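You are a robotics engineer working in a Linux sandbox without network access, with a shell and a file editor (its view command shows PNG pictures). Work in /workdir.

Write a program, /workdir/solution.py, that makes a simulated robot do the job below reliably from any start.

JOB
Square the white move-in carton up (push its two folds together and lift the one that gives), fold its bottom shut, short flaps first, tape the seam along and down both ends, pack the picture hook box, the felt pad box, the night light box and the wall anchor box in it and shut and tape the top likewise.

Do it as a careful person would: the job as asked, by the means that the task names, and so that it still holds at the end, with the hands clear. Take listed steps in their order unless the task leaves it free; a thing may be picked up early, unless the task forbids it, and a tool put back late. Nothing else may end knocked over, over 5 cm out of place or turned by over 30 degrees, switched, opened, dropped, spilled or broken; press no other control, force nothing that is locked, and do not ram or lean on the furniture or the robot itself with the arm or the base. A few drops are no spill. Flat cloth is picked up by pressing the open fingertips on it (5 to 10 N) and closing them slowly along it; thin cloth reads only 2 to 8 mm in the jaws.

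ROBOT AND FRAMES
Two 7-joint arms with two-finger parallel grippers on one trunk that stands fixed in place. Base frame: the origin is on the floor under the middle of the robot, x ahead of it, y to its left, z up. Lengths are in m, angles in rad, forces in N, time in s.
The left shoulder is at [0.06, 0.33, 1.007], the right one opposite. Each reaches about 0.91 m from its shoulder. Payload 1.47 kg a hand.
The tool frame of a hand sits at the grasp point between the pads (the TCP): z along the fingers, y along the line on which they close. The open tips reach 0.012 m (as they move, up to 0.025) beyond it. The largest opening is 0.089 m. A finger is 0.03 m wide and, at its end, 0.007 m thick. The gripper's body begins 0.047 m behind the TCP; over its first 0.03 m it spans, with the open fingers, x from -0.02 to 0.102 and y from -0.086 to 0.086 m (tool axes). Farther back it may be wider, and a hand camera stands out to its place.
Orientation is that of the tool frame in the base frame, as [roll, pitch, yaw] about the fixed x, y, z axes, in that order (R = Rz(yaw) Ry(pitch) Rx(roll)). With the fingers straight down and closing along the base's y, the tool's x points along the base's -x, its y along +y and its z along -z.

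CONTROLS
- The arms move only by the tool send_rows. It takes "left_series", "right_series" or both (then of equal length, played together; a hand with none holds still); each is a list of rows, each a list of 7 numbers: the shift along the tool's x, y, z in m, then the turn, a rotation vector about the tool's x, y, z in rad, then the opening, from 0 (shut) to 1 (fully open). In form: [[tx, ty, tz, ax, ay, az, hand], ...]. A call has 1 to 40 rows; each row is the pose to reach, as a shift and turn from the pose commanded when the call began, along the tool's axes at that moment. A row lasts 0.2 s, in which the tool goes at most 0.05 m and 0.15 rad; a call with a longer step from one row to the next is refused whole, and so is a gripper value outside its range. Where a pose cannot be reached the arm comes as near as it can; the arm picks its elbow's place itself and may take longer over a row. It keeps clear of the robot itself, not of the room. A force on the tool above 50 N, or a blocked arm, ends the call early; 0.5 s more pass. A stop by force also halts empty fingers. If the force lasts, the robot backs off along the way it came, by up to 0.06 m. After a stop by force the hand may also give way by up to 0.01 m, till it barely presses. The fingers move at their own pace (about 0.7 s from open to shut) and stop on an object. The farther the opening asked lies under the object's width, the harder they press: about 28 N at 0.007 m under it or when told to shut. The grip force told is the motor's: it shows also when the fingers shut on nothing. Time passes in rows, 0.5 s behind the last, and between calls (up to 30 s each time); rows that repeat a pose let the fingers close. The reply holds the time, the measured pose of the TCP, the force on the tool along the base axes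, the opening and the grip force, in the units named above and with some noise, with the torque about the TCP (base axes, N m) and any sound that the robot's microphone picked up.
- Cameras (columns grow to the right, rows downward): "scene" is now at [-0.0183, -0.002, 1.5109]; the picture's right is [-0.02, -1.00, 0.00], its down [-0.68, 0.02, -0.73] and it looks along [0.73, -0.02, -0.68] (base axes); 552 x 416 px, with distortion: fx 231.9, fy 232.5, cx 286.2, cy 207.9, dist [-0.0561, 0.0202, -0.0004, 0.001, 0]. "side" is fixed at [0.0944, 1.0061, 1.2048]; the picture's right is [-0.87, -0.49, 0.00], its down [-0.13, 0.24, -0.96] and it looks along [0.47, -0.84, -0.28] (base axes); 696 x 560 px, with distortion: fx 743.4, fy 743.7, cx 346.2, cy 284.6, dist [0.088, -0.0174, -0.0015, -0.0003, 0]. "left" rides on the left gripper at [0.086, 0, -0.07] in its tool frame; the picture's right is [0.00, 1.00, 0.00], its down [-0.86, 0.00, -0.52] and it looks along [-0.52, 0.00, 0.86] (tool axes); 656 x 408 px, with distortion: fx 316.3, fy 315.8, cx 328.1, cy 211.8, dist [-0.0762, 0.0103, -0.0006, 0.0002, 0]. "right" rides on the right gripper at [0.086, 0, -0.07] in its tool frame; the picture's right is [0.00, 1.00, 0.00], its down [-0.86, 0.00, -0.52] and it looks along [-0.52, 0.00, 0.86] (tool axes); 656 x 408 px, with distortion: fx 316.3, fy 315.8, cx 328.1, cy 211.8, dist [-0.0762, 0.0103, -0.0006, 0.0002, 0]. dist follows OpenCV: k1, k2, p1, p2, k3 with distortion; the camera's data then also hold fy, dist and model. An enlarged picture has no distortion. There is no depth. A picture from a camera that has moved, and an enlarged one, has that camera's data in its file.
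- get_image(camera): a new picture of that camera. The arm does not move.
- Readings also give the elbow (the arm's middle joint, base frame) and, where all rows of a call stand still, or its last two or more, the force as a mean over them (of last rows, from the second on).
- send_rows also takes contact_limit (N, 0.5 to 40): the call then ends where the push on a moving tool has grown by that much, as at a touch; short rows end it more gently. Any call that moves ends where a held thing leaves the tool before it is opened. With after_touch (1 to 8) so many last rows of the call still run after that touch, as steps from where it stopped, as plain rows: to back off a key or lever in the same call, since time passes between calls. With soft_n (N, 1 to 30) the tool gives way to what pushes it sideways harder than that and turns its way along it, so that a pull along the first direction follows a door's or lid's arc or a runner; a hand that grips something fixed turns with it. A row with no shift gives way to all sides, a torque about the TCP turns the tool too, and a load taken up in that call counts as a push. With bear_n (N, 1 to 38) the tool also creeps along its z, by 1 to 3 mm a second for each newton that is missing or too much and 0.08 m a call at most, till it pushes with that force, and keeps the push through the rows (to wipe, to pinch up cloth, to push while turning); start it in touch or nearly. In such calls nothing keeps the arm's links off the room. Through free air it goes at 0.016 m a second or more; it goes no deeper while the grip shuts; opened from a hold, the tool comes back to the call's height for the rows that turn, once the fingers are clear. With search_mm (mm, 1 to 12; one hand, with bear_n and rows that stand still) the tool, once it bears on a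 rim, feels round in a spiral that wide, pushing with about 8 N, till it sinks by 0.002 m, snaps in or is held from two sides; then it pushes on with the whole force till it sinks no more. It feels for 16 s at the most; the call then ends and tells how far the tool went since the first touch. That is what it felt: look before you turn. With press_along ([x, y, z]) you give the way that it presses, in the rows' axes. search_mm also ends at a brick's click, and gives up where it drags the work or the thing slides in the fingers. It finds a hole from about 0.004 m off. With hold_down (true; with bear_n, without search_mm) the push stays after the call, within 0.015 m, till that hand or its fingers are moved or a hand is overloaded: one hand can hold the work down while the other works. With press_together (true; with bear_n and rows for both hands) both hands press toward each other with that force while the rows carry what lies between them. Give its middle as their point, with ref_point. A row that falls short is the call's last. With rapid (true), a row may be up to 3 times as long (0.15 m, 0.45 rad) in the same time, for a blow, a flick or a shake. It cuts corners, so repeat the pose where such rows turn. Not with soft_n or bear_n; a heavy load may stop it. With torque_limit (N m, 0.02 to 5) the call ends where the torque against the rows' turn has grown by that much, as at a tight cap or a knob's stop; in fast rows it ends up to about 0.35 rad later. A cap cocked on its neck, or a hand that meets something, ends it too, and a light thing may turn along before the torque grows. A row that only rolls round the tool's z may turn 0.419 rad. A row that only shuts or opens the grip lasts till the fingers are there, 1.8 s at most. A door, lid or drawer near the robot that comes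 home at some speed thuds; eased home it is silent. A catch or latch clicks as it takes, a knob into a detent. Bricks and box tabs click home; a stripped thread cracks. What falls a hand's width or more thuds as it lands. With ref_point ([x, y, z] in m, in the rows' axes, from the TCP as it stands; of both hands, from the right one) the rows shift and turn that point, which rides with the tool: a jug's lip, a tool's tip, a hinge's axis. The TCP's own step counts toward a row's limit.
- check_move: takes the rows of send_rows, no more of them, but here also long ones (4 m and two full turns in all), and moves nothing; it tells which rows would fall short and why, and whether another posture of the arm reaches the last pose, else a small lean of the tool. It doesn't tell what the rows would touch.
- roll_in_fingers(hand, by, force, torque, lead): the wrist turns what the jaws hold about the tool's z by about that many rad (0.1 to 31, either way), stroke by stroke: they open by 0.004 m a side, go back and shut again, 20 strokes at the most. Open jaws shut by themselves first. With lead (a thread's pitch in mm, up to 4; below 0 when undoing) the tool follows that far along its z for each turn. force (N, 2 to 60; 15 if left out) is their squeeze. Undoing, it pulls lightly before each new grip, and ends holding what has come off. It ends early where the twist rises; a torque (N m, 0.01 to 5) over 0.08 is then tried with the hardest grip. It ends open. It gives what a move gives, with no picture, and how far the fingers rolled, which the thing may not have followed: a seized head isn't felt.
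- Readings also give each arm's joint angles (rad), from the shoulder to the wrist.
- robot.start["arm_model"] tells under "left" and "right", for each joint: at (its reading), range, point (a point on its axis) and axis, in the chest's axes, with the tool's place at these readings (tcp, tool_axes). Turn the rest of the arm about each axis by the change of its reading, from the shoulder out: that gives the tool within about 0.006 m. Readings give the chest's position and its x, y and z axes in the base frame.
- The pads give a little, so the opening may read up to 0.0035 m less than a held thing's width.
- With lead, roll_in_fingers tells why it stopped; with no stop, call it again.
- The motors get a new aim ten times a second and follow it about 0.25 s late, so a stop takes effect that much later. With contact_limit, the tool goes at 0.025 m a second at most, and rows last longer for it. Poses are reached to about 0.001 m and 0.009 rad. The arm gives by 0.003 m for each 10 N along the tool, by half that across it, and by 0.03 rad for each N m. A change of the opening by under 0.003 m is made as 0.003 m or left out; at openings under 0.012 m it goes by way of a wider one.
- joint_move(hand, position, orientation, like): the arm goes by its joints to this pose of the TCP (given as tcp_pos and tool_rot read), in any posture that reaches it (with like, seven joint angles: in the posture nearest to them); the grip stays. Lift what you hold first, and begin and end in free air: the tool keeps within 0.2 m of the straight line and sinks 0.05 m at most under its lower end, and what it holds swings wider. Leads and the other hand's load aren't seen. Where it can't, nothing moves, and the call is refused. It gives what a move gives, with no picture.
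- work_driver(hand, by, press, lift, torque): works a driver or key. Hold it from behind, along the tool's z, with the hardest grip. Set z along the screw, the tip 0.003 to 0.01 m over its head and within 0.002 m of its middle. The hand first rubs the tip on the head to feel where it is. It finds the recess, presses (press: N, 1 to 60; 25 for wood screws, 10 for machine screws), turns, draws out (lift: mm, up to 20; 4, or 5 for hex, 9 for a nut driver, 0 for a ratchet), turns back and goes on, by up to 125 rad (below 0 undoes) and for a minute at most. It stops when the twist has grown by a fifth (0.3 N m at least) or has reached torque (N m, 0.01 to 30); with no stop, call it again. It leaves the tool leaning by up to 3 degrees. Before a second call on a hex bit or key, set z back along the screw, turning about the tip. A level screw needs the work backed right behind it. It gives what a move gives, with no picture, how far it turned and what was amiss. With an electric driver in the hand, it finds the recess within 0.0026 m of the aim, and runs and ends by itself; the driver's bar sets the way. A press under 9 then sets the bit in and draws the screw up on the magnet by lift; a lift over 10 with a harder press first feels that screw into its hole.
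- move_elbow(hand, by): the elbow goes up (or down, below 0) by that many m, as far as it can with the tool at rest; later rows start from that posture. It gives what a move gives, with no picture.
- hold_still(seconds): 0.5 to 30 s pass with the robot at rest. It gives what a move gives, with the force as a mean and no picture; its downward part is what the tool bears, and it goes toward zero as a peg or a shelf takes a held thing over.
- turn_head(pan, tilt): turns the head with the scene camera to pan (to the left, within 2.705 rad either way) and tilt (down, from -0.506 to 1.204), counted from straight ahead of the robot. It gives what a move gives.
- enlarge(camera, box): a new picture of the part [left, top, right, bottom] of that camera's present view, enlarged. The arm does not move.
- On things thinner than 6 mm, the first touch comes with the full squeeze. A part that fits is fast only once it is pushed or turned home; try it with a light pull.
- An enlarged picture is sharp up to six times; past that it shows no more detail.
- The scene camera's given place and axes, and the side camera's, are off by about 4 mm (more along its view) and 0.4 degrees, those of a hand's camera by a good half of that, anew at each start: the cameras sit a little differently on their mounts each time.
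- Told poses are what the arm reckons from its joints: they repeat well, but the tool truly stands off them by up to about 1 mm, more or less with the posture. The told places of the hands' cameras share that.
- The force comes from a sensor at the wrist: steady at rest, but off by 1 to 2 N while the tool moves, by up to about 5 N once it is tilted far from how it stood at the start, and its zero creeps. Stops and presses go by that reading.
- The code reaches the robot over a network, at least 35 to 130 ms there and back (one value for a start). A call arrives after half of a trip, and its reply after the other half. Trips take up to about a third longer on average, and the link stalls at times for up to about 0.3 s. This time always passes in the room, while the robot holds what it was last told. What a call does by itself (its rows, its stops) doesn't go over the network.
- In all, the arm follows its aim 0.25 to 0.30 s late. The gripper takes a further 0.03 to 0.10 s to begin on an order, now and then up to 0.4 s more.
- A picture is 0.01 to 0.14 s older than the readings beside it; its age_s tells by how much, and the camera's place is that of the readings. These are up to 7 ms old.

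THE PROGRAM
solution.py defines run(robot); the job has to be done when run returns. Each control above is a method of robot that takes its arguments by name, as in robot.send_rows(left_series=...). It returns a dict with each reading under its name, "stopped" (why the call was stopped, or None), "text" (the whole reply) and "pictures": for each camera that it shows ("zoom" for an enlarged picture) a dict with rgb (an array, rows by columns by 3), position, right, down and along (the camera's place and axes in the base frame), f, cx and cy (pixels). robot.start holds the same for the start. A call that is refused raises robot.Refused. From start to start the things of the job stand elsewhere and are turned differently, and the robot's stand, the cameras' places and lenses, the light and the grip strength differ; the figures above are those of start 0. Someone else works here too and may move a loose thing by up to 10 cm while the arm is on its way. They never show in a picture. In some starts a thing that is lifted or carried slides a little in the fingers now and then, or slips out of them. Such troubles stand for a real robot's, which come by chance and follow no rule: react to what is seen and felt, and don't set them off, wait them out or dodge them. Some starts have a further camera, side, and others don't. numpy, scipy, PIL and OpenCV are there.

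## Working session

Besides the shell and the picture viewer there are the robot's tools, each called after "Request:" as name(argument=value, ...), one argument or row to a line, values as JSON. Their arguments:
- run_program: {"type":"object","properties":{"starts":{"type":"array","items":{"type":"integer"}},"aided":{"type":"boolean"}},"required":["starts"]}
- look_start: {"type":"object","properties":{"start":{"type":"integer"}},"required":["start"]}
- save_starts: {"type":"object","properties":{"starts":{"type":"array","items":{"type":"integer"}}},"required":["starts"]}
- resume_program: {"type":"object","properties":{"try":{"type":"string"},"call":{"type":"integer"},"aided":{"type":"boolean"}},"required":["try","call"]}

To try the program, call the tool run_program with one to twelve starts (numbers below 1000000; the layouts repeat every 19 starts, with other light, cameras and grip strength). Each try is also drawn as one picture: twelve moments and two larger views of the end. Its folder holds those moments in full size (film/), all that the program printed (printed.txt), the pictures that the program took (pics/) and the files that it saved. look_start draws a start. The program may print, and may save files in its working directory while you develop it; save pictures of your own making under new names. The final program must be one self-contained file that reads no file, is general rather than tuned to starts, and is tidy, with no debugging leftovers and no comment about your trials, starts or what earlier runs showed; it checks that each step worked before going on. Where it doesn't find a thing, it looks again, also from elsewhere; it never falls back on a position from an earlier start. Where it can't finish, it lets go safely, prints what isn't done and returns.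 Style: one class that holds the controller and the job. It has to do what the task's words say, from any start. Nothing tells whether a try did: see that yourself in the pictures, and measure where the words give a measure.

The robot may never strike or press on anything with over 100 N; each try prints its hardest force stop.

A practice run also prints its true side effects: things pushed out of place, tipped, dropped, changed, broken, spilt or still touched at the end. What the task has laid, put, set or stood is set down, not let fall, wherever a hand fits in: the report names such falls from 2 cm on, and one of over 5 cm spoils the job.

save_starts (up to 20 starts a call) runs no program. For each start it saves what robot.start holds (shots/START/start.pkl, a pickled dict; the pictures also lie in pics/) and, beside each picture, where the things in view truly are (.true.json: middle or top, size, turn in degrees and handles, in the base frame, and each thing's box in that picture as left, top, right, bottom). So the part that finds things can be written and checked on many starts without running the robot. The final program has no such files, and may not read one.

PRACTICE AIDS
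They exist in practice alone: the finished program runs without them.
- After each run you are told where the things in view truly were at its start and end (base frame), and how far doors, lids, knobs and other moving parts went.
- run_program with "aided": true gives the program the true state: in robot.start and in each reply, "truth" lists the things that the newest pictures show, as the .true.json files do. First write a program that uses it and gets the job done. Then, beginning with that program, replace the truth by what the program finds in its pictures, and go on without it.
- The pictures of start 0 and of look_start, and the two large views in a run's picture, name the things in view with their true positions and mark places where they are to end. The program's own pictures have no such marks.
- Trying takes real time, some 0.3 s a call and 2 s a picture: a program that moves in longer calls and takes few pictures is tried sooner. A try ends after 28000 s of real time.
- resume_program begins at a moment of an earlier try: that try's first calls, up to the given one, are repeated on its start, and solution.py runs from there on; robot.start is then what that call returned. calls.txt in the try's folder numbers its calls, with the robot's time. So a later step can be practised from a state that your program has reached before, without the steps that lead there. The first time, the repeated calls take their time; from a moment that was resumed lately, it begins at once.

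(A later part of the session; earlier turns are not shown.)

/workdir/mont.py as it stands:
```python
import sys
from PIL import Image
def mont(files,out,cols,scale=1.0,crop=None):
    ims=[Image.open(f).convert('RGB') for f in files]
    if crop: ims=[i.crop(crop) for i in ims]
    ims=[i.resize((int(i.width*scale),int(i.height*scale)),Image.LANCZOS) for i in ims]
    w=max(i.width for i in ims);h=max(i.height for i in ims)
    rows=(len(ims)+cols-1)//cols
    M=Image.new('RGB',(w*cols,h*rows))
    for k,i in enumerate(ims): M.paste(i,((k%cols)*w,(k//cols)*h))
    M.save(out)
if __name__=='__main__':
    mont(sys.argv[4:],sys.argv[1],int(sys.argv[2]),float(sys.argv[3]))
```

View /workdir/v/scenes.png

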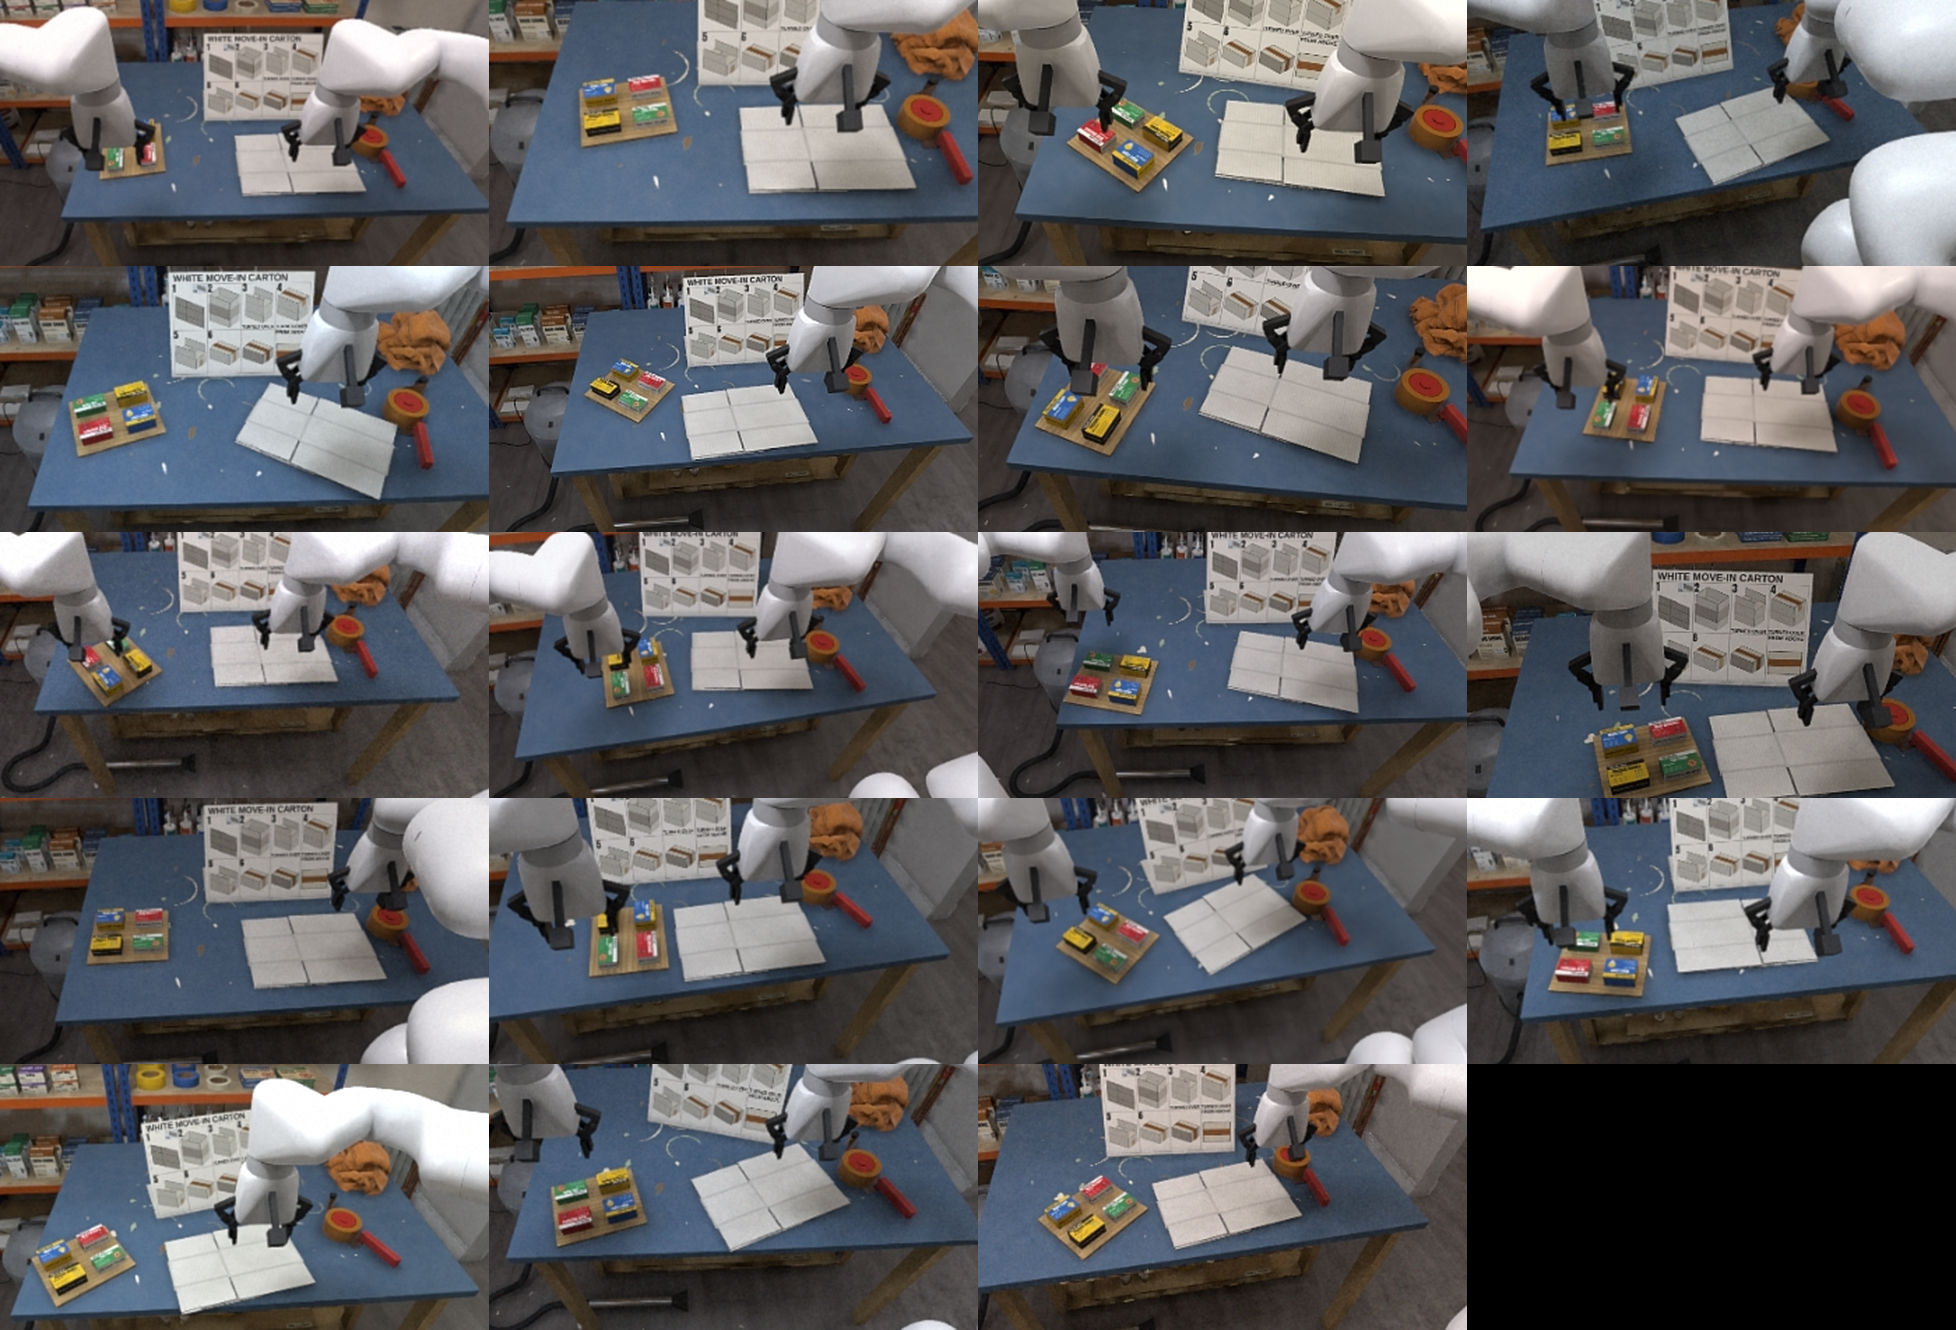

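```bash
cd /workdir; cat > lib0.py <<'EOF'
import numpy as np, json, math
from scipy.spatial.transform import Rotation as Rot
from PIL import Image
def rpy(r): return Rot.from_euler('xyz',r).as_matrix()
def torpy(R): return Rot.from_matrix(R).as_euler('xyz').tolist()
def frame(z,y):
    z=np.array(z,float);z/=np.linalg.norm(z);y=np.array(y,float);y-=z*(y@z);y/=np.linalg.norm(y)
    return np.column_stack([np.cross(y,z),y,z])
def framex(z,x):
    z=np.array(z,float);z/=np.linalg.norm(z);x=np.array(x,float);x-=z*(x@z);x/=np.linalg.norm(x)
    return np.column_stack([x,np.cross(z,x),z])
class B:
    def __init__(s,robot):
        s.r=robot; s.last=robot.start
        s.cmd={h:(np.array(s.last[h+'_tcp_pos']),rpy(s.last[h+'_tool_rot'])) for h in('left','right')}
        s.op={h:1.0 for h in s.cmd}
    def go(s,h,p,R=None,op=None,step=0.04,ast=0.13,**kw):
        p0,R0=s.cmd[h]; p=np.array(p,float); R=R0 if R is None else R
        if op is not None: s.op[h]=op
        rv=Rot.from_matrix(R0.T@R).as_rotvec(); d=R0.T@(p-p0)
        n=max(1,int(math.ceil(max(np.linalg.norm(d)/step,np.linalg.norm(rv)/ast))))
        rows=[[*(d*k/n),*(rv*k/n),s.op[h]] for k in range(1,n+1)]
        s.last=s.r.send_rows(**{h+'_series':[[float(x) for x in r] for r in rows]},**kw)
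        s.cmd[h]=(p,R)
        print(h,np.round(p,3),s.last[h+'_tcp_pos'],s.last['stopped'],s.last[h+'_ft_force'],list(s.last['pictures']))
        return s.last
EOF
cat > exp1.py <<'EOF'
def run(robot):
    b=B(robot)
    print(json.dumps(robot.start.get('truth')))
    r=b.go('left',[0.45,0.35,1.05])
    print(r['text'])
    r=b.go('right',[0.5,-0.5,1.05])
    r=robot.get_image(camera='scene'); print(r['text'])
    r=robot.enlarge(camera='scene',box=[280,120,390,210]); print(r['text'])
    print({k:v for k,v in r['pictures']['zoom'].items() if k!='rgb'}, r['pictures']['zoom']['rgb'].shape)
    b.go('right',[0.68,-0.58,0.98],framex([-0.3,0,-1],[-1,0,0]))
    r=robot.get_image(camera='right')
    print(json.dumps(r.get('truth')))
    b.go('right',[0.70,-0.58,0.88],framex([-0.3,0,-1],[-1,0,0]))
    r=robot.get_image(camera='right')
    b.go('right',[0.70,-0.25,0.98],framex([0.3,0,-1],[-1,0,0]))
    r=robot.get_image(camera='right')
    print(json.dumps(r.get('truth')))
    r=robot.enlarge(camera='right',box=[160,50,500,300])
EOF
cat lib0.py exp1.py > solution.py
```

```text
(no output)
```

Request:
run_program(
  starts=[0],
  aided=true,
)

```text
start 0: the program ran to its end; ended at 10 s after 11 calls; force stops 0; side effects: none; picture: runs/002_start0/film.png
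truly, at the start (base frame, m): white move-in carton middle [0.69, -0.23, 0.742], turned -90.0 degrees; picture hook box middle [0.805, 0.281, 0.766], turned -172.0 degrees; white move-in carton inside top [0.645, -0.23, 0.818], turned -90.0 degrees; felt pad box middle [0.69, 0.264, 0.763], turned -172.0 degrees; night light box middle [0.82, 0.182, 0.768], turned -172.0 degrees; wall anchor box middle [0.705, 0.165, 0.765], turned -172.0 degrees; white move-in carton left bottom flap middle [0.605, -0.195, 0.748], turned to 0.0 degrees (shut 90.0, open 0.0); white move-in carton front bottom flap middle [0.601, -0.23, 0.742], turned to 0.0 degrees (shut 90.0, open 0.0); white move-in carton back bottom flap middle [0.601, -0.38, 0.751], turned to 0.0 degrees (shut 90.0, open 0.0); white move-in carton right bottom flap middle [0.605, -0.415, 0.744], turned to -0.0 degrees (shut 90.0, open 0.0); white move-in carton left wall middle [0.69, -0.195, 0.748], turned to 2.0 degrees (shut 90.0, open 0.0); white move-in carton back wall middle [0.69, -0.38, 0.751], turned to 178.0 degrees (shut 90.0, open 0.0); white move-in carton left top flap middle [0.775, -0.195, 0.748], turned to 0.0 degrees (shut 90.0, open 0.0); white move-in carton front top flap middle [0.779, -0.23, 0.742], turned to 0.0 degrees (shut 90.0, open 0.0); white move-in carton back top flap middle [0.779, -0.38, 0.751], turned to 0.0 degrees (shut 90.0, open 0.0); spares board middle [0.755, 0.223, 0.744], turned -172.0 degrees
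truly, at the end (base frame, m): white move-in carton middle [0.69, -0.23, 0.742], turned -90.0 degrees; picture hook box middle [0.805, 0.281, 0.766], turned -172.0 degrees; white move-in carton inside top [0.645, -0.23, 0.818], turned -90.0 degrees; felt pad box middle [0.69, 0.264, 0.763], turned -172.0 degrees; night light box middle [0.82, 0.182, 0.768], turned -172.0 degrees; wall anchor box middle [0.705, 0.165, 0.765], turned -172.0 degrees; white move-in carton left bottom flap middle [0.605, -0.195, 0.748], turned to 0.0 degrees (shut 90.0, open 0.0); white move-in carton left wall middle [0.69, -0.195, 0.748], turned to 2.0 degrees (shut 90.0, open 0.0); white move-in carton front bottom flap middle [0.601, -0.23, 0.742], turned to 0.0 degrees (shut 90.0, open 0.0); white move-in carton left top flap middle [0.775, -0.195, 0.748], turned to 0.0 degrees (shut 90.0, open 0.0); white move-in carton front top flap middle [0.779, -0.23, 0.742], turned to 0.0 degrees (shut 90.0, open 0.0); white move-in carton back bottom flap middle [0.601, -0.38, 0.751], turned to 0.0 degrees (shut 90.0, open 0.0); white move-in carton back wall middle [0.69, -0.38, 0.751], turned to 178.0 degrees (shut 90.0, open 0.0); white move-in carton right bottom flap middle [0.605, -0.415, 0.744], turned to -0.0 degrees (shut 90.0, open 0.0); white move-in carton back top flap middle [0.779, -0.38, 0.751], turned to 0.0 degrees (shut 90.0, open 0.0); carton leaflet middle [1.0, -0.23, 0.873], turned -90.0 degrees
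truly, parts that move: white move-in carton left bottom flap turns from 90 (shut) to 0 (open) degrees: 0 at the start, 0 to 0 on the way, 0 at the end; white move-in carton front bottom flap turns from 90 (shut) to 0 (open) degrees: 0 at the start, 0 to 0 on the way, 0 at the end; white move-in carton back bottom flap turns from 90 (shut) to 0 (open) degrees: 0 at the start, 0 to 0 on the way, 0 at the end; white move-in carton right bottom flap turns from 90 (shut) to 0 (open) degrees: -0 at the start, -0 to -0 on the way, -0 at the end; white move-in carton left wall turns from 90 (shut) to 0 (open) degrees: 2 at the start, 2 to 2 on the way, 2 at the end; white move-in carton back wall turns from 90 (shut) to 0 (open) degrees: 178 at the start, 178 to 178 on the way, 178 at the end; white move-in carton left top flap turns from 90 (shut) to 0 (open) degrees: 0 at the start, 0 to 0 on the way, 0 at the end; white move-in carton front top flap turns from 90 (shut) to 0 (open) degrees: 0 at the start, 0 to 0 on the way, 0 at the end
: 0, "foot_top_z": [0.749, 0.777]}, {"name": "night light box", "centre": [0.82, 0.182, 0.768], "size": [0.078, 0.056, 0.038], "yaw": -172.0, "tilt": 0, "foot_top_z": [0.749, 0.787]}, {"name": "wall anchor box", "centre": [0.705, 0.165, 0.765], "size": [0.08, 0.05, 0.033], "yaw": -172.0, "tilt": 0, "foot_top_z": [0.749, 0.782]}, {"name": "white move-in carton left bottom flap", "centre": [0.605, -0.195, 0.748], "handles": [[0.575, -0.219, 0.749]], "moves": "turns", "axis": [0.0, -1.0, 0.03], "pivot": [0.643, -0.195, 0.748], "now": 0.0, "shut_open": [90.0, 0.0]}, {"name": "white move-in carton left wall", "centre": [0.69, -0.195, 0.748], "moves": "turns", "axis": [-1.0, 0.0, 0.0], "pivot": [0.69, -0.27, 0.749], "now": 2.0, "shut_open": [90.0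, 0.0]}, {"name": "white move-in carton front bottom flap", "centre": [0.601, -0.23, 0.742], "handles": [[0.571, -0.194, 0.742]], "moves": "turns", "axis": [0.0, 1.0, 0.0], "pivot": [0.639, -0.23, 0.742], "now": 0.0, "shut_open": [90.0, 0.0]}, {"name": "white move-in carton left top flap", "centre": [0.775, -0.195, 0.748], "handles": [[0.805, -0.195, 0.748]], "moves": "turns", "axis": [0.0, 1.0, -0.03], "pivot": [0.737, -0.195, 0.748], "now": 0.0, "shut_open": [90.0, 0.0]}, {"name": "white move-in carton front top flap", "centre": [0.779, -0.23, 0.742], "handles": [[0.809, -0.23, 0.742]], "moves": "turns", "axis": [0.0, -1.0, 0.0], "pivot": [0.741, -0.23, 0.742], "now": 0.0, "shut_open": [90.0, 0.0]}, {"name": "white move-in carton back bottom flap", "centre": [0.601, -0.38, 0.751], "handles": [[0.571, -0.416, 0.751]], "moves": "turns", "axis": [0.0, -1.0, 0.0], "pivot": [0.639, -0.38, 0.751], "now": 0.0, "shut_open": [90.0, 0.0]}, {"name": "white move-in carton back wall", "centre": [0.69, -0.38, 0.751], "moves": "turns", "axis": [-1.0, 0.0, 0.0], "pivot": [0.69, -0.49, 0.749], "now": 178.0, "shut_open": [90.0, 0.0]}, {"name": "white move-in carton right bottom flap", "centre": [0.605, -0.415, 0.744], "handles": [[0.575, -0.391, 0.744]], "moves": "turns", "axis": [0.0, 1.0, -0.03], "pivot": [0.643, -0.415, 0.744], "now": -0.0, "shut_open": [90.0, 0.0]}, {"name": "white move-in carton back top flap", "centre": [0.779, -0.38, 0.751], "handles": [[0.809, -0.38, 0.751]], "moves": "turns", "axis": [0.0, 1.0, 0.0], "pivot": [0.741, -0.38, 0.751], "now": 0.0, "shut_open": [90.0, 0.0]}, {"name": "carton leaflet", "centre": [1.0, -0.23, 0.873], "size": [0.42, 0.193, 0.265], "yaw": -90.0, "tilt": 0, "foot_top_z": [0.74, 1.005]}]
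```

```bash
cd /workdir; ls -R runs/002_start0; cat runs/002_start0/calls.txt; cut -c1-600 runs/002_start0/printed.txt
```

```text
runs/002_start0:
calls.txt
film
film.png
pics
printed.txt
solution.py

runs/002_start0/film:
00_0s.png
01_0s.png
02_4s.png
03_4s.png
04_4s.png
05_4s.png
06_10s.png
07_10s.png
08_10s.png
09_10s.png
10_10s.png
11_10s.png

runs/002_start0/pics:
000_left.json
000_left.png
000_right.json
000_right.png
000_scene.json
000_scene.png
000_side.json
000_side.png
003_scene.json
003_scene.png
004_zoom.json
004_zoom.png
006_right.json
006_right.png
008_right.json
008_right.png
011_right.json
011_right.png
012_zoom.json
012_zoom.png
1 1.6 s send_rows
2 3.6 s send_rows
3 3.6 s get_image
4 3.7 s enlarge
5 5.5 s send_rows
6 5.6 s get_image
7 7.0 s send_rows
8 7.1 s get_image
9 9.5 s send_rows
10 9.6 s get_image
11 9.6 s enlarge
[{"name": "white move-in carton", "centre": [0.69, -0.23, 0.742], "size": [0.22, 0.101, 0.004], "yaw": -90.0, "tilt": 0, "foot_top_z": [0.74, 0.743]}, {"name": "picture hook box", "centre": [0.805, 0.281, 0.766], "size": [0.082, 0.052, 0.034], "yaw": -172.0, "tilt": 0, "foot_top_z": [0.749, 0.783]}, {"name": "white move-in carton inside", "top": [0.645, -0.23, 0.818], "size": [0.208, 0.138], "yaw": -90.0}, {"name": "felt pad box", "centre": [0.69, 0.264, 0.763], "size": [0.084, 0.048, 0.028], "yaw": -172.0, "tilt": 0, "foot_top_z": [0.749, 0.777]}, {"name": "night light box", "centre": [0.82, 
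left [0.45 0.35 1.05] [0.4494, 0.3506, 1.0501] None [0.2, -0.2, 0.1] []
clock: 1.6
left_tcp_pos: [0.4494, 0.3506, 1.0501]
left_tool_rot: [-3.14, 0.0, 3.14]
left_ft_force: [0.2, -0.2, 0.1]
left_wrist_torque: [0.02, 0.03, 0.01]
left_width: 0.0888
left_finger_force: 0.0
left_joint angles: [0.532, -0.351, -0.497, 2.108, -0.168, 1.347, -3.044]
left_elbow: [0.023, 0.3806, 1.2981]
right_tcp_pos: [0.4648, -0.2463, 1.0154]
right_tool_rot: [3.14, 0.0, -3.14]
right_ft_force: [0.1, -0.2, 0.0]
right_wrist_torque: [0.03, 0.01, 0.0]
right_width: 0.0888
right_finger_force: 0.0
right_joint angles: [1.56, -0.6, -1.094, 2.098, -0.536, 1.377, -2.482]
right_elbow: [0.1049, -0.476, 1.2622]
left joints allow a turn about the tool's z of: [0.0, -6.283]
chest position: [0.0002, -0.0002, 1.0069]
chest axes: [[1.0, 0.0, 0.0], [0.0, 1.0, 0.0001], [0.0, -0.0001, 1.0]]
head pan, tilt: [-0.024, 0.752]
right [ 0.5  -0.5   1.05] [0.4996, -0.4998, 1.0497] None [0.4, 0.1, 0.4] []
taken
4.57 times; it has an f, cx and cy of its own
{'position': array([-0.0183, -0.002 ,  1.5109]), 'right': array([-0.0241, -0.9997,  0.    ]), 'down': array([-0.6827,  0.0165, -0.7305]), 'along': array([ 0.7303, -0.0176, -0.6829]), 'f': 1060.0, 'cx': 49.4, 'cy': 407.2, 'age_s': 0.032} (417, 552, 3)
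right [ 0.68 -0.58  0.98] [0.6189, -0.5528, 1.0026] None [-0.4, -0.6, -0.1] []
[{"name": "white move-in carton", "centre": [0.69, -0.23, 0.742], "size": [0.22, 0.101, 0.004], "yaw": -90.0, "tilt": 0, "foot_top_z": [0.74, 0.743]}, {"name": "picture hook box", "centre": [0.805, 0.281, 0.766], "size": [0.082, 0.052, 0.034], "yaw": -172.0, "tilt": 0, "foot_top_z": [0.749, 0.783]}, {"name": "white move-in carton inside", "top": [0.645, -0.23, 0.818], "size": [0.208, 0.138], "yaw": -90.0}, {"name": "felt pad box", "centre": [0.69, 0.264, 0.763], "size": [0.084, 0.048, 0.028], "yaw": -172.0, "tilt": 0, "foot_top_z": [0.749, 0.777]}, {"name": "night light box", "centre": [0.82, 
right [ 0.7  -0.58  0.88] [0.6484, -0.5526, 0.9053] None [-0.5, -0.4, 0.4] []
right [ 0.7  -0.25  0.98] [0.6401, -0.2227, 1.0059] None [0.0, -0.9, -0.5] []
[{"name": "white move-in carton", "centre": [0.69, -0.23, 0.742], "size": [0.22, 0.101, 0.004], "yaw": -90.0, "tilt": 0, "foot_top_z": [0.74, 0.743]}, {"name": "picture hook box", "centre": [0.805, 0.281, 0.766], "size": [0.082, 0.052, 0.034], "yaw": -172.0, "tilt": 0, "foot_top_z": [0.749, 0.783]}, {"name": "white move-in carton inside", "top": [0.645, -0.23, 0.818], "size": [0.208, 0.138], "yaw": -90.0}, {"name": "felt pad box", "centre": [0.69, 0.264, 0.763], "size": [0.084, 0.048, 0.028], "yaw": -172.0, "tilt": 0, "foot_top_z": [0.749, 0.777]}, {"name": "night light box", "centre": [0.82, 
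```

View /workdir/runs/002_start0/film.png

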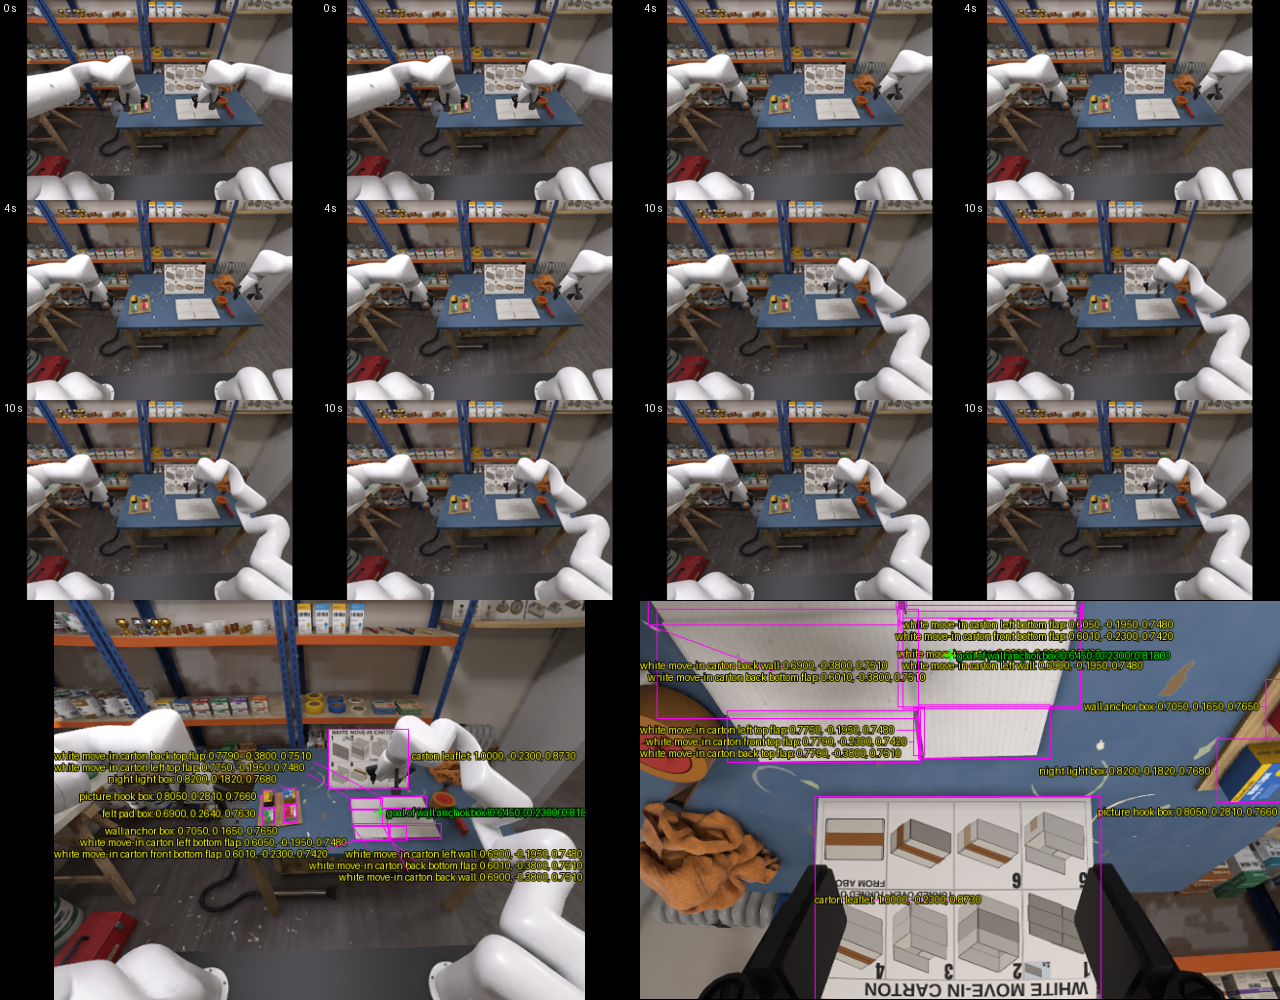

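```bash
cd /workdir; python3 mont.py v/a.png 2 1.5 runs/002_start0/pics/{004_zoom,006_right,008_right,011_right,012_zoom}.png
```

```text
(no output)
```

View /workdir/v/a.png

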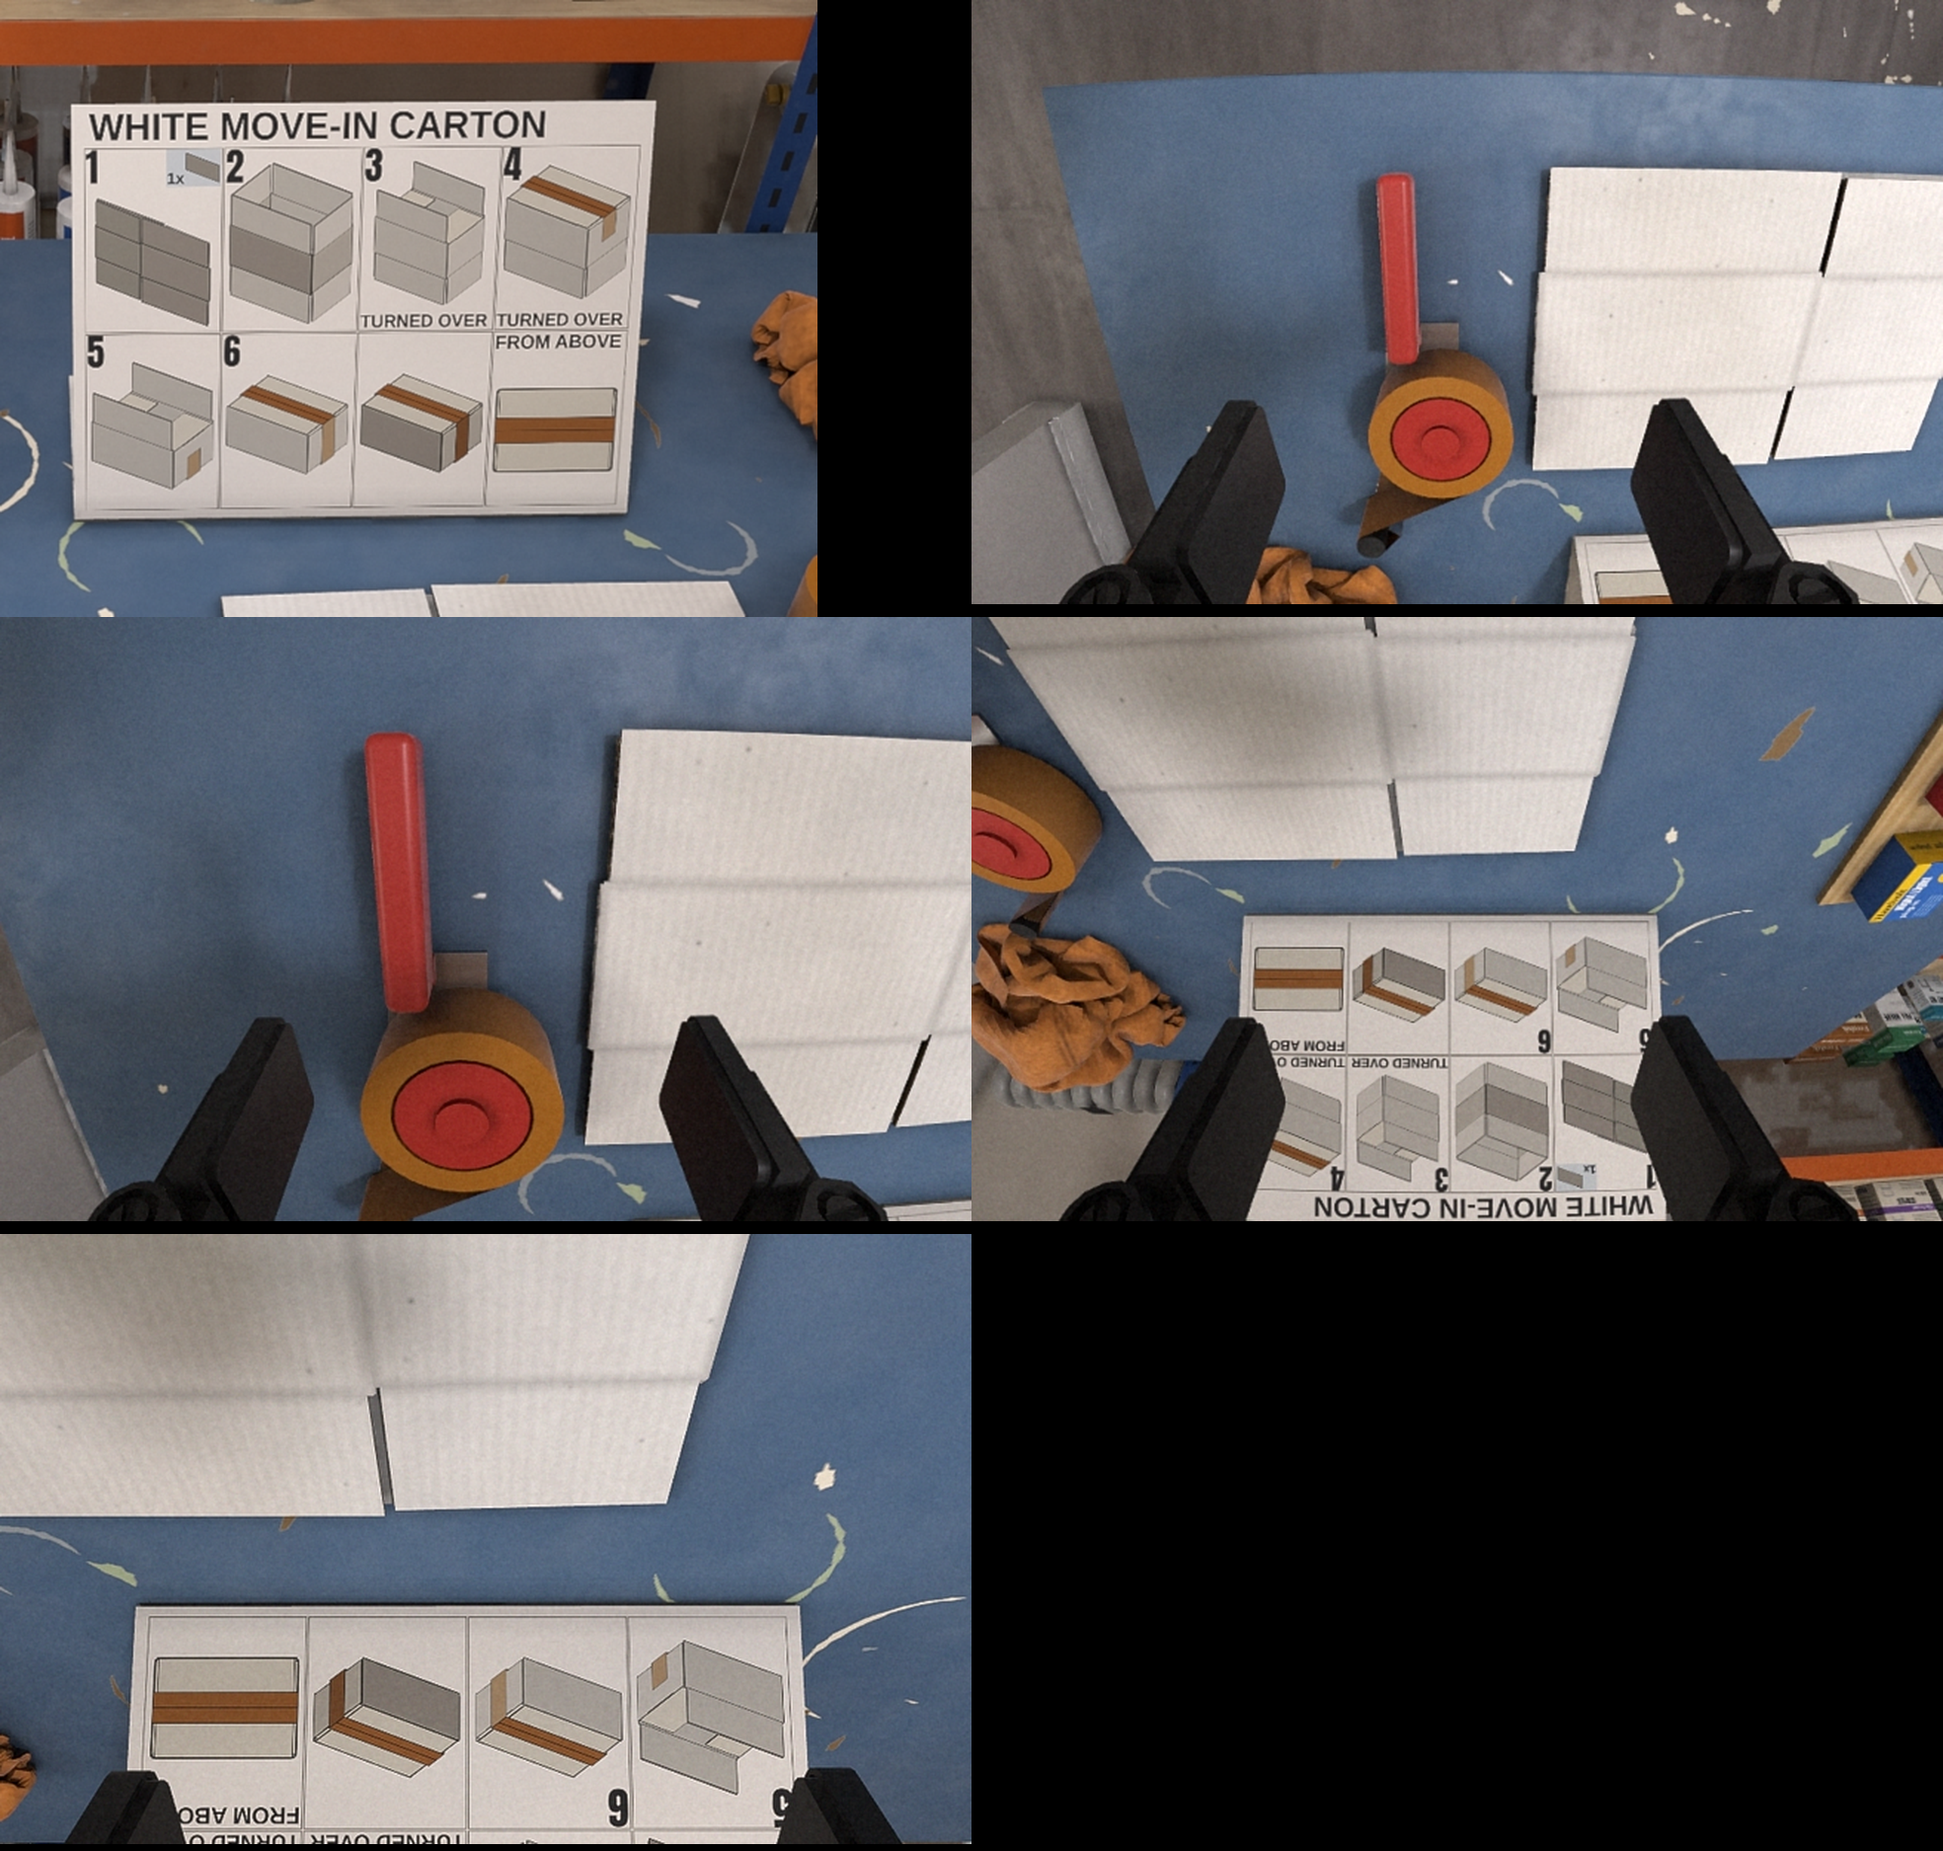

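```bash
cd /workdir
cat > lib.py <<'EOF'
import numpy as np, json, math, pickle
from scipy.spatial.transform import Rotation as Rot
from PIL import Image
np.set_printoptions(precision=4,suppress=True,linewidth=200)
A=np.array
def rpy(r): return Rot.from_euler('xyz',r).as_matrix()
def torpy(R): return Rot.from_matrix(R).as_euler('xyz').tolist()
def unit(v): v=np.array(v,float); return v/np.linalg.norm(v)
def rot(axis,deg): return Rot.from_rotvec(unit(axis)*math.radians(deg)).as_matrix()
def frame(z,y):
    z=unit(z);y=np.array(y,float);y=unit(y-z*(y@z))
    return np.column_stack([np.cross(y,z),y,z])
def framex(z,x):
    z=unit(z);x=np.array(x,float);x=unit(x-z*(x@z))
    return np.column_stack([x,np.cross(z,x),z])
LOG=open('log.txt','w') if __name__!='lib' else None
def log(*a):
    print(*a,file=LOG,flush=True)
class B:
    def __init__(s,robot):
        s.r=robot; s.last=robot.start; s.n=0; s.truths=[]
        s.cmd={h:s.meas(h) for h in('left','right')}
        s.op={h:(1.0 if s.last[h+'_width']>0.087 else 0.0 if s.last[h+'_finger_force']>5 else s.last[h+'_width']/0.089) for h in s.cmd}
        s.T={}
        s.note(robot.start)
    def meas(s,h): return (np.array(s.last[h+'_tcp_pos']),rpy(s.last[h+'_tool_rot']))
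    def note(s,r):
        for t in r.get('truth') or []: s.T[t['name'].replace('white move-in carton','C').strip()]=t
        s.cur={t['name'].replace('white move-in carton','C').strip():t for t in r.get('truth') or []}
        s.truths.append((s.n,s.cur)); pickle.dump(s.truths,open('truths.pkl','wb'))
    def state(s):
        o=[]
        for n,t in sorted(s.cur.items()):
            if 'now' in t: o.append(''.join(w[0] if w!='back' else 'k' for w in n.split()[1:])+'=%g'%t['now'])
            elif n in('C','red tape gun'): o.append(f"{n[-3:]}{t['centre']}y{t['yaw']}t{t['tilt']}")
        return ' '.join(o)
    def call(s,name,**kw):
        r=getattr(s.r,name)(**kw); s.n+=1; s.note(r)
        if 'left_tcp_pos' in r: s.last=r
        return r
    def pic(s,cam,box=None):
        r=s.call('get_image',camera=cam) if box is None else s.call('enlarge',camera=cam,box=list(box))
        log(s.n,'pic',cam,box,s.state())
        return list(r['pictures'].values())[0]
    def zoom(s,cam,p,half):
        c=s.r.start['pictures'][cam] if cam in s.r.start.get('pictures',{}) else None
        c=c or dict(scene=dict(position=A([-0.0183,-0.002,1.5109]),right=A([-0.0243,-0.9997,0]),down=A([-0.6827,0.0166,-0.7305]),along=A([0.7303,-0.0177,-0.6829]),f=231.9,cx=286.2,cy=207.9),
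                    side=dict(position=A([0.0944,1.0061,1.2048]),right=A([-0.874,-0.4859,0]),down=A([-0.1349,0.2426,-0.9607]),along=A([0.4668,-0.8396,-0.2776]),f=743.4,cx=346.2,cy=284.6))[cam]
        d=A(p)-c['position'];z=d@c['along'];u=c['cx']+c['f']*(d@c['right'])/z;v=c['cy']+c['f']*(d@c['down'])/z;w=c['f']*half/z
        return s.pic(cam,[int(u-w),int(v-0.77*w),int(u+w),int(v+0.77*w)])
    def path(s,left=None,right=None,step=0.04,ast=0.12,**kw):
        """lists of (p,R,op) waypoints, equal length if both"""
        W={h:w for h,w in(('left',left),('right',right)) if w}
        N=len(next(iter(W.values()))); rows={h:[] for h in W}; cur={h:(*s.cmd[h],s.op[h]) for h in W}
        for i in range(N):
            nx={}
            n=1
            for h in W:
                w=list(W[h][i])+[None]*3
                nx[h]=(cur[h][0] if w[0] is None else np.array(w[0],float),cur[h][1] if w[1] is None else w[1],cur[h][2] if w[2] is None else w[2])
                n=max(n,math.ceil(np.linalg.norm(nx[h][0]-cur[h][0])/step-1e-6),math.ceil(Rot.from_matrix(cur[h][1].T@nx[h][1]).magnitude()/ast-1e-6))
            for h in W:
                rv=Rot.from_matrix(cur[h][1].T@nx[h][1]).as_rotvec()
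                for k in range(1,n+1):
                    rows[h].append((cur[h][0]+(nx[h][0]-cur[h][0])*k/n,cur[h][1]@Rot.from_rotvec(rv*k/n).as_matrix(),nx[h][2]))
                cur[h]=nx[h]
        M=len(next(iter(rows.values()))); i=0
        while i<M:
            j=min(M,i+40)
            for h in W:
                for k in range(i,j):
                    if Rot.from_matrix(s.cmd[h][1].T@rows[h][k][1]).magnitude()>2.6: j=k;break
            a={}
            for h in W:
                p0,R0=s.cmd[h]
                a[h+'_series']=[[float(x) for x in(*(R0.T@(p-p0)),*Rot.from_matrix(R0.T@R).as_rotvec(),o)] for p,R,o in rows[h][i:j]]
            r=s.call('send_rows',**a,**kw)
            msg=''
            for h in W:
                p,R,o=rows[h][j-1]; s.op[h]=o; mp,mR=s.meas(h)
                e=np.linalg.norm(mp-p); ea=Rot.from_matrix(mR.T@R).magnitude(); F=np.linalg.norm(r[h+'_ft_force'])
                if r['stopped'] or e>0.003+0.0004*F or ea>0.02+0.04*np.linalg.norm(r[h+'_wrist_torque']) or any(k in kw for k in('soft_n','bear_n')): s.cmd[h]=(mp,mR); msg+=f' {h} OFF {e:.4f} {ea:.3f}'
                else: s.cmd[h]=(p,R)
            s.show(msg,W)
            i=j
            if r['stopped']: break
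        return r
    def show(s,msg='',W=('left','right')):
        r=s.last
        extra=[l for l in r['text'].split('\n') if not l.startswith(('clock','left_','right_','chest','head','left joints','right joints'))]
        log(s.n,'t=%.1f'%r['clock'],*[f"{h[0].upper()}{r[h+'_tcp_pos']} F{r[h+'_ft_force']} w{r[h+'_width']}" for h in W],msg,r['stopped'] or '',*extra,'|',s.state())
    def go(s,h,p=None,R=None,op=None,**kw): return s.path(**{h:[(p,R,op)]},**kw)
    def jm(s,h,p,R,like=None):
        kw={} if like is None else dict(like=[float(x) for x in like])
        s.call('joint_move',hand=h,position=[float(x) for x in p],orientation=torpy(R),**kw); s.cmd[h]=s.meas(h); s.show('jm',[h]); log('   q',s.last[h+'_joint angles'])
    def hold(s,t=0.5): s.call('hold_still',seconds=t); s.show('hold')
EOF
cat > kin.py <<'EOF'
import numpy as np, pickle
from scipy.spatial.transform import Rotation as Rot
st=pickle.load(open('/workdir/shots/0/start.pkl','rb'))
def rotm(a,t):
    K=np.array([[0,-a[2],a[1]],[a[2],0,-a[0]],[-a[1],a[0],0]]); return np.eye(3)+np.sin(t)*K+(1-np.cos(t))*K@K
class Arm:
    def __init__(s,h):
        m=st['arm_model'][h]; c=np.array(st['chest position'])
        s.q0=np.array(m['at']);s.rng=np.array(m['range']);s.pt=np.array(m['point'])+c;s.ax=np.array(m['axis']);s.ax/=np.linalg.norm(s.ax,axis=1)[:,None]
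        s.tcp=np.array(m['tcp'])+c;s.R=np.array(m['tool_axes']).T
    def fk(s,q):
        R=np.eye(3);t=np.zeros(3);P=[];Z=[]
        for i in range(7):
            P.append(R@s.pt[i]+t);Z.append(R@s.ax[i])
            Ri=rotm(s.ax[i],q[i]-s.q0[i]); t=t+R@(s.pt[i]-Ri@s.pt[i]);R=R@Ri
        return R@s.tcp+t,R@s.R,np.array(P),np.array(Z)
    def ik(s,p,R,q=None,it=80):
        q=s.q0.copy() if q is None else np.array(q,float)
        for _ in range(it):
            x,M,P,Z=s.fk(q); e=np.r_[p-x,0.3*Rot.from_matrix(R@M.T).as_rotvec()]
            if np.linalg.norm(e)<2e-4: break
            J=np.vstack([np.cross(Z,x-P).T,0.3*Z.T])
            dq=J.T@np.linalg.solve(J@J.T+1e-4*np.eye(6),e); dq*=min(1,0.3/max(1e-9,abs(dq).max()))
            q=np.clip(q+dq,s.rng[:,0]+0.02,s.rng[:,1]-0.02)
        return q,np.linalg.norm(e)
ARM={h:Arm(h) for h in('left','right')}
if __name__=='__main__':
    np.set_printoptions(precision=3,suppress=True)
    for h in ARM:
        print(h,ARM[h].fk(np.zeros(7)))
    print(ARM['left'].fk([0.532, -0.351, -0.497, 2.108, -0.168, 1.347, -3.044])[0])
EOF
python3 kin.py
cat > e.py <<'EOF'
def look(b,h,eye,at,up=(0,0,1)):
    # tool pose so the camera sits at eye and looks at 'at'
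    al=unit(A(at)-A(eye)); dn=unit(A(up)-al*(al@A(up))); ri=np.cross(dn,al)
    C=np.column_stack([ri,dn,al]); Ct=np.column_stack([[0,1,0],[-0.856,0,-0.516],[-0.516,0,0.856]])
    R=Rot.from_matrix(C@Ct.T).as_matrix(); return A(eye)-R@A([0.086,0,-0.07]),R
def run(robot):
    b=B(robot)
    b.go('right',[0.5,-0.5,1.05])
    b.pic('right'); log(json.dumps(b.T.get('red tape gun')))
    g=A([0.74,-0.60,0.77])
    for eye,up in (([0.62,-0.62,1.02],(1,0,0)),([0.68,-0.70,0.98],(0,1,0)),([0.68,-0.42,0.93],(0,-1,0)),([0.58,-0.70,0.90],(0,0,1))):
        p,R=look(b,'right',eye,g,up)
        try:
            b.jm('right',p+[0,0,0.0],R)
        except Exception as e: log('refused',e); continue
        b.pic('right'); b.pic('right',[200,130,456,290]); log(json.dumps(b.T.get('red tape gun')))
EOF
cat lib.py e.py > solution.py
```

```text
left (array([-0.041,  0.33 ,  1.889]), array([[-1.,  0.,  0.],
       [-0., -1., -0.],
       [ 0., -0.,  1.]]), array([[ 0.06 ,  0.33 ,  1.007],
       [ 0.06 ,  0.33 ,  1.007],
       [ 0.06 ,  0.33 ,  1.3  ],
       [ 0.113,  0.33 ,  1.3  ],
       [ 0.035,  0.33 ,  1.642],
       [ 0.035,  0.33 ,  1.642],
       [-0.041,  0.33 ,  1.739]]), array([[ 0.,  0., -1.],
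       [ 0.,  1.,  0.],
       [-0.,  0., -1.],
       [-0.,  1.,  0.],
       [-0.,  0., -1.],
       [-0.,  1.,  0.],
       [-0.,  0., -1.]]))
right (array([-0.041, -0.33 ,  1.889]), array([[-1.,  0., -0.],
       [-0., -1., -0.],
       [-0., -0.,  1.]]), array([[ 0.06 , -0.33 ,  1.007],
       [ 0.06 , -0.33 ,  1.007],
       [ 0.06 , -0.33 ,  1.3  ],
       [ 0.113, -0.33 ,  1.3  ],
       [ 0.035, -0.33 ,  1.642],
       [ 0.035, -0.33 ,  1.642],
       [-0.041, -0.33 ,  1.739]]), array([[ 0.,  0.,  1.],
       [ 0.,  1.,  0.],
       [-0.,  0.,  1.],
       [ 0.,  1.,  0.],
       [-0., -0.,  1.],
       [-0.,  1.,  0.],
       [-0., -0.,  1.]]))
[0.45  0.351 1.05 ]
```

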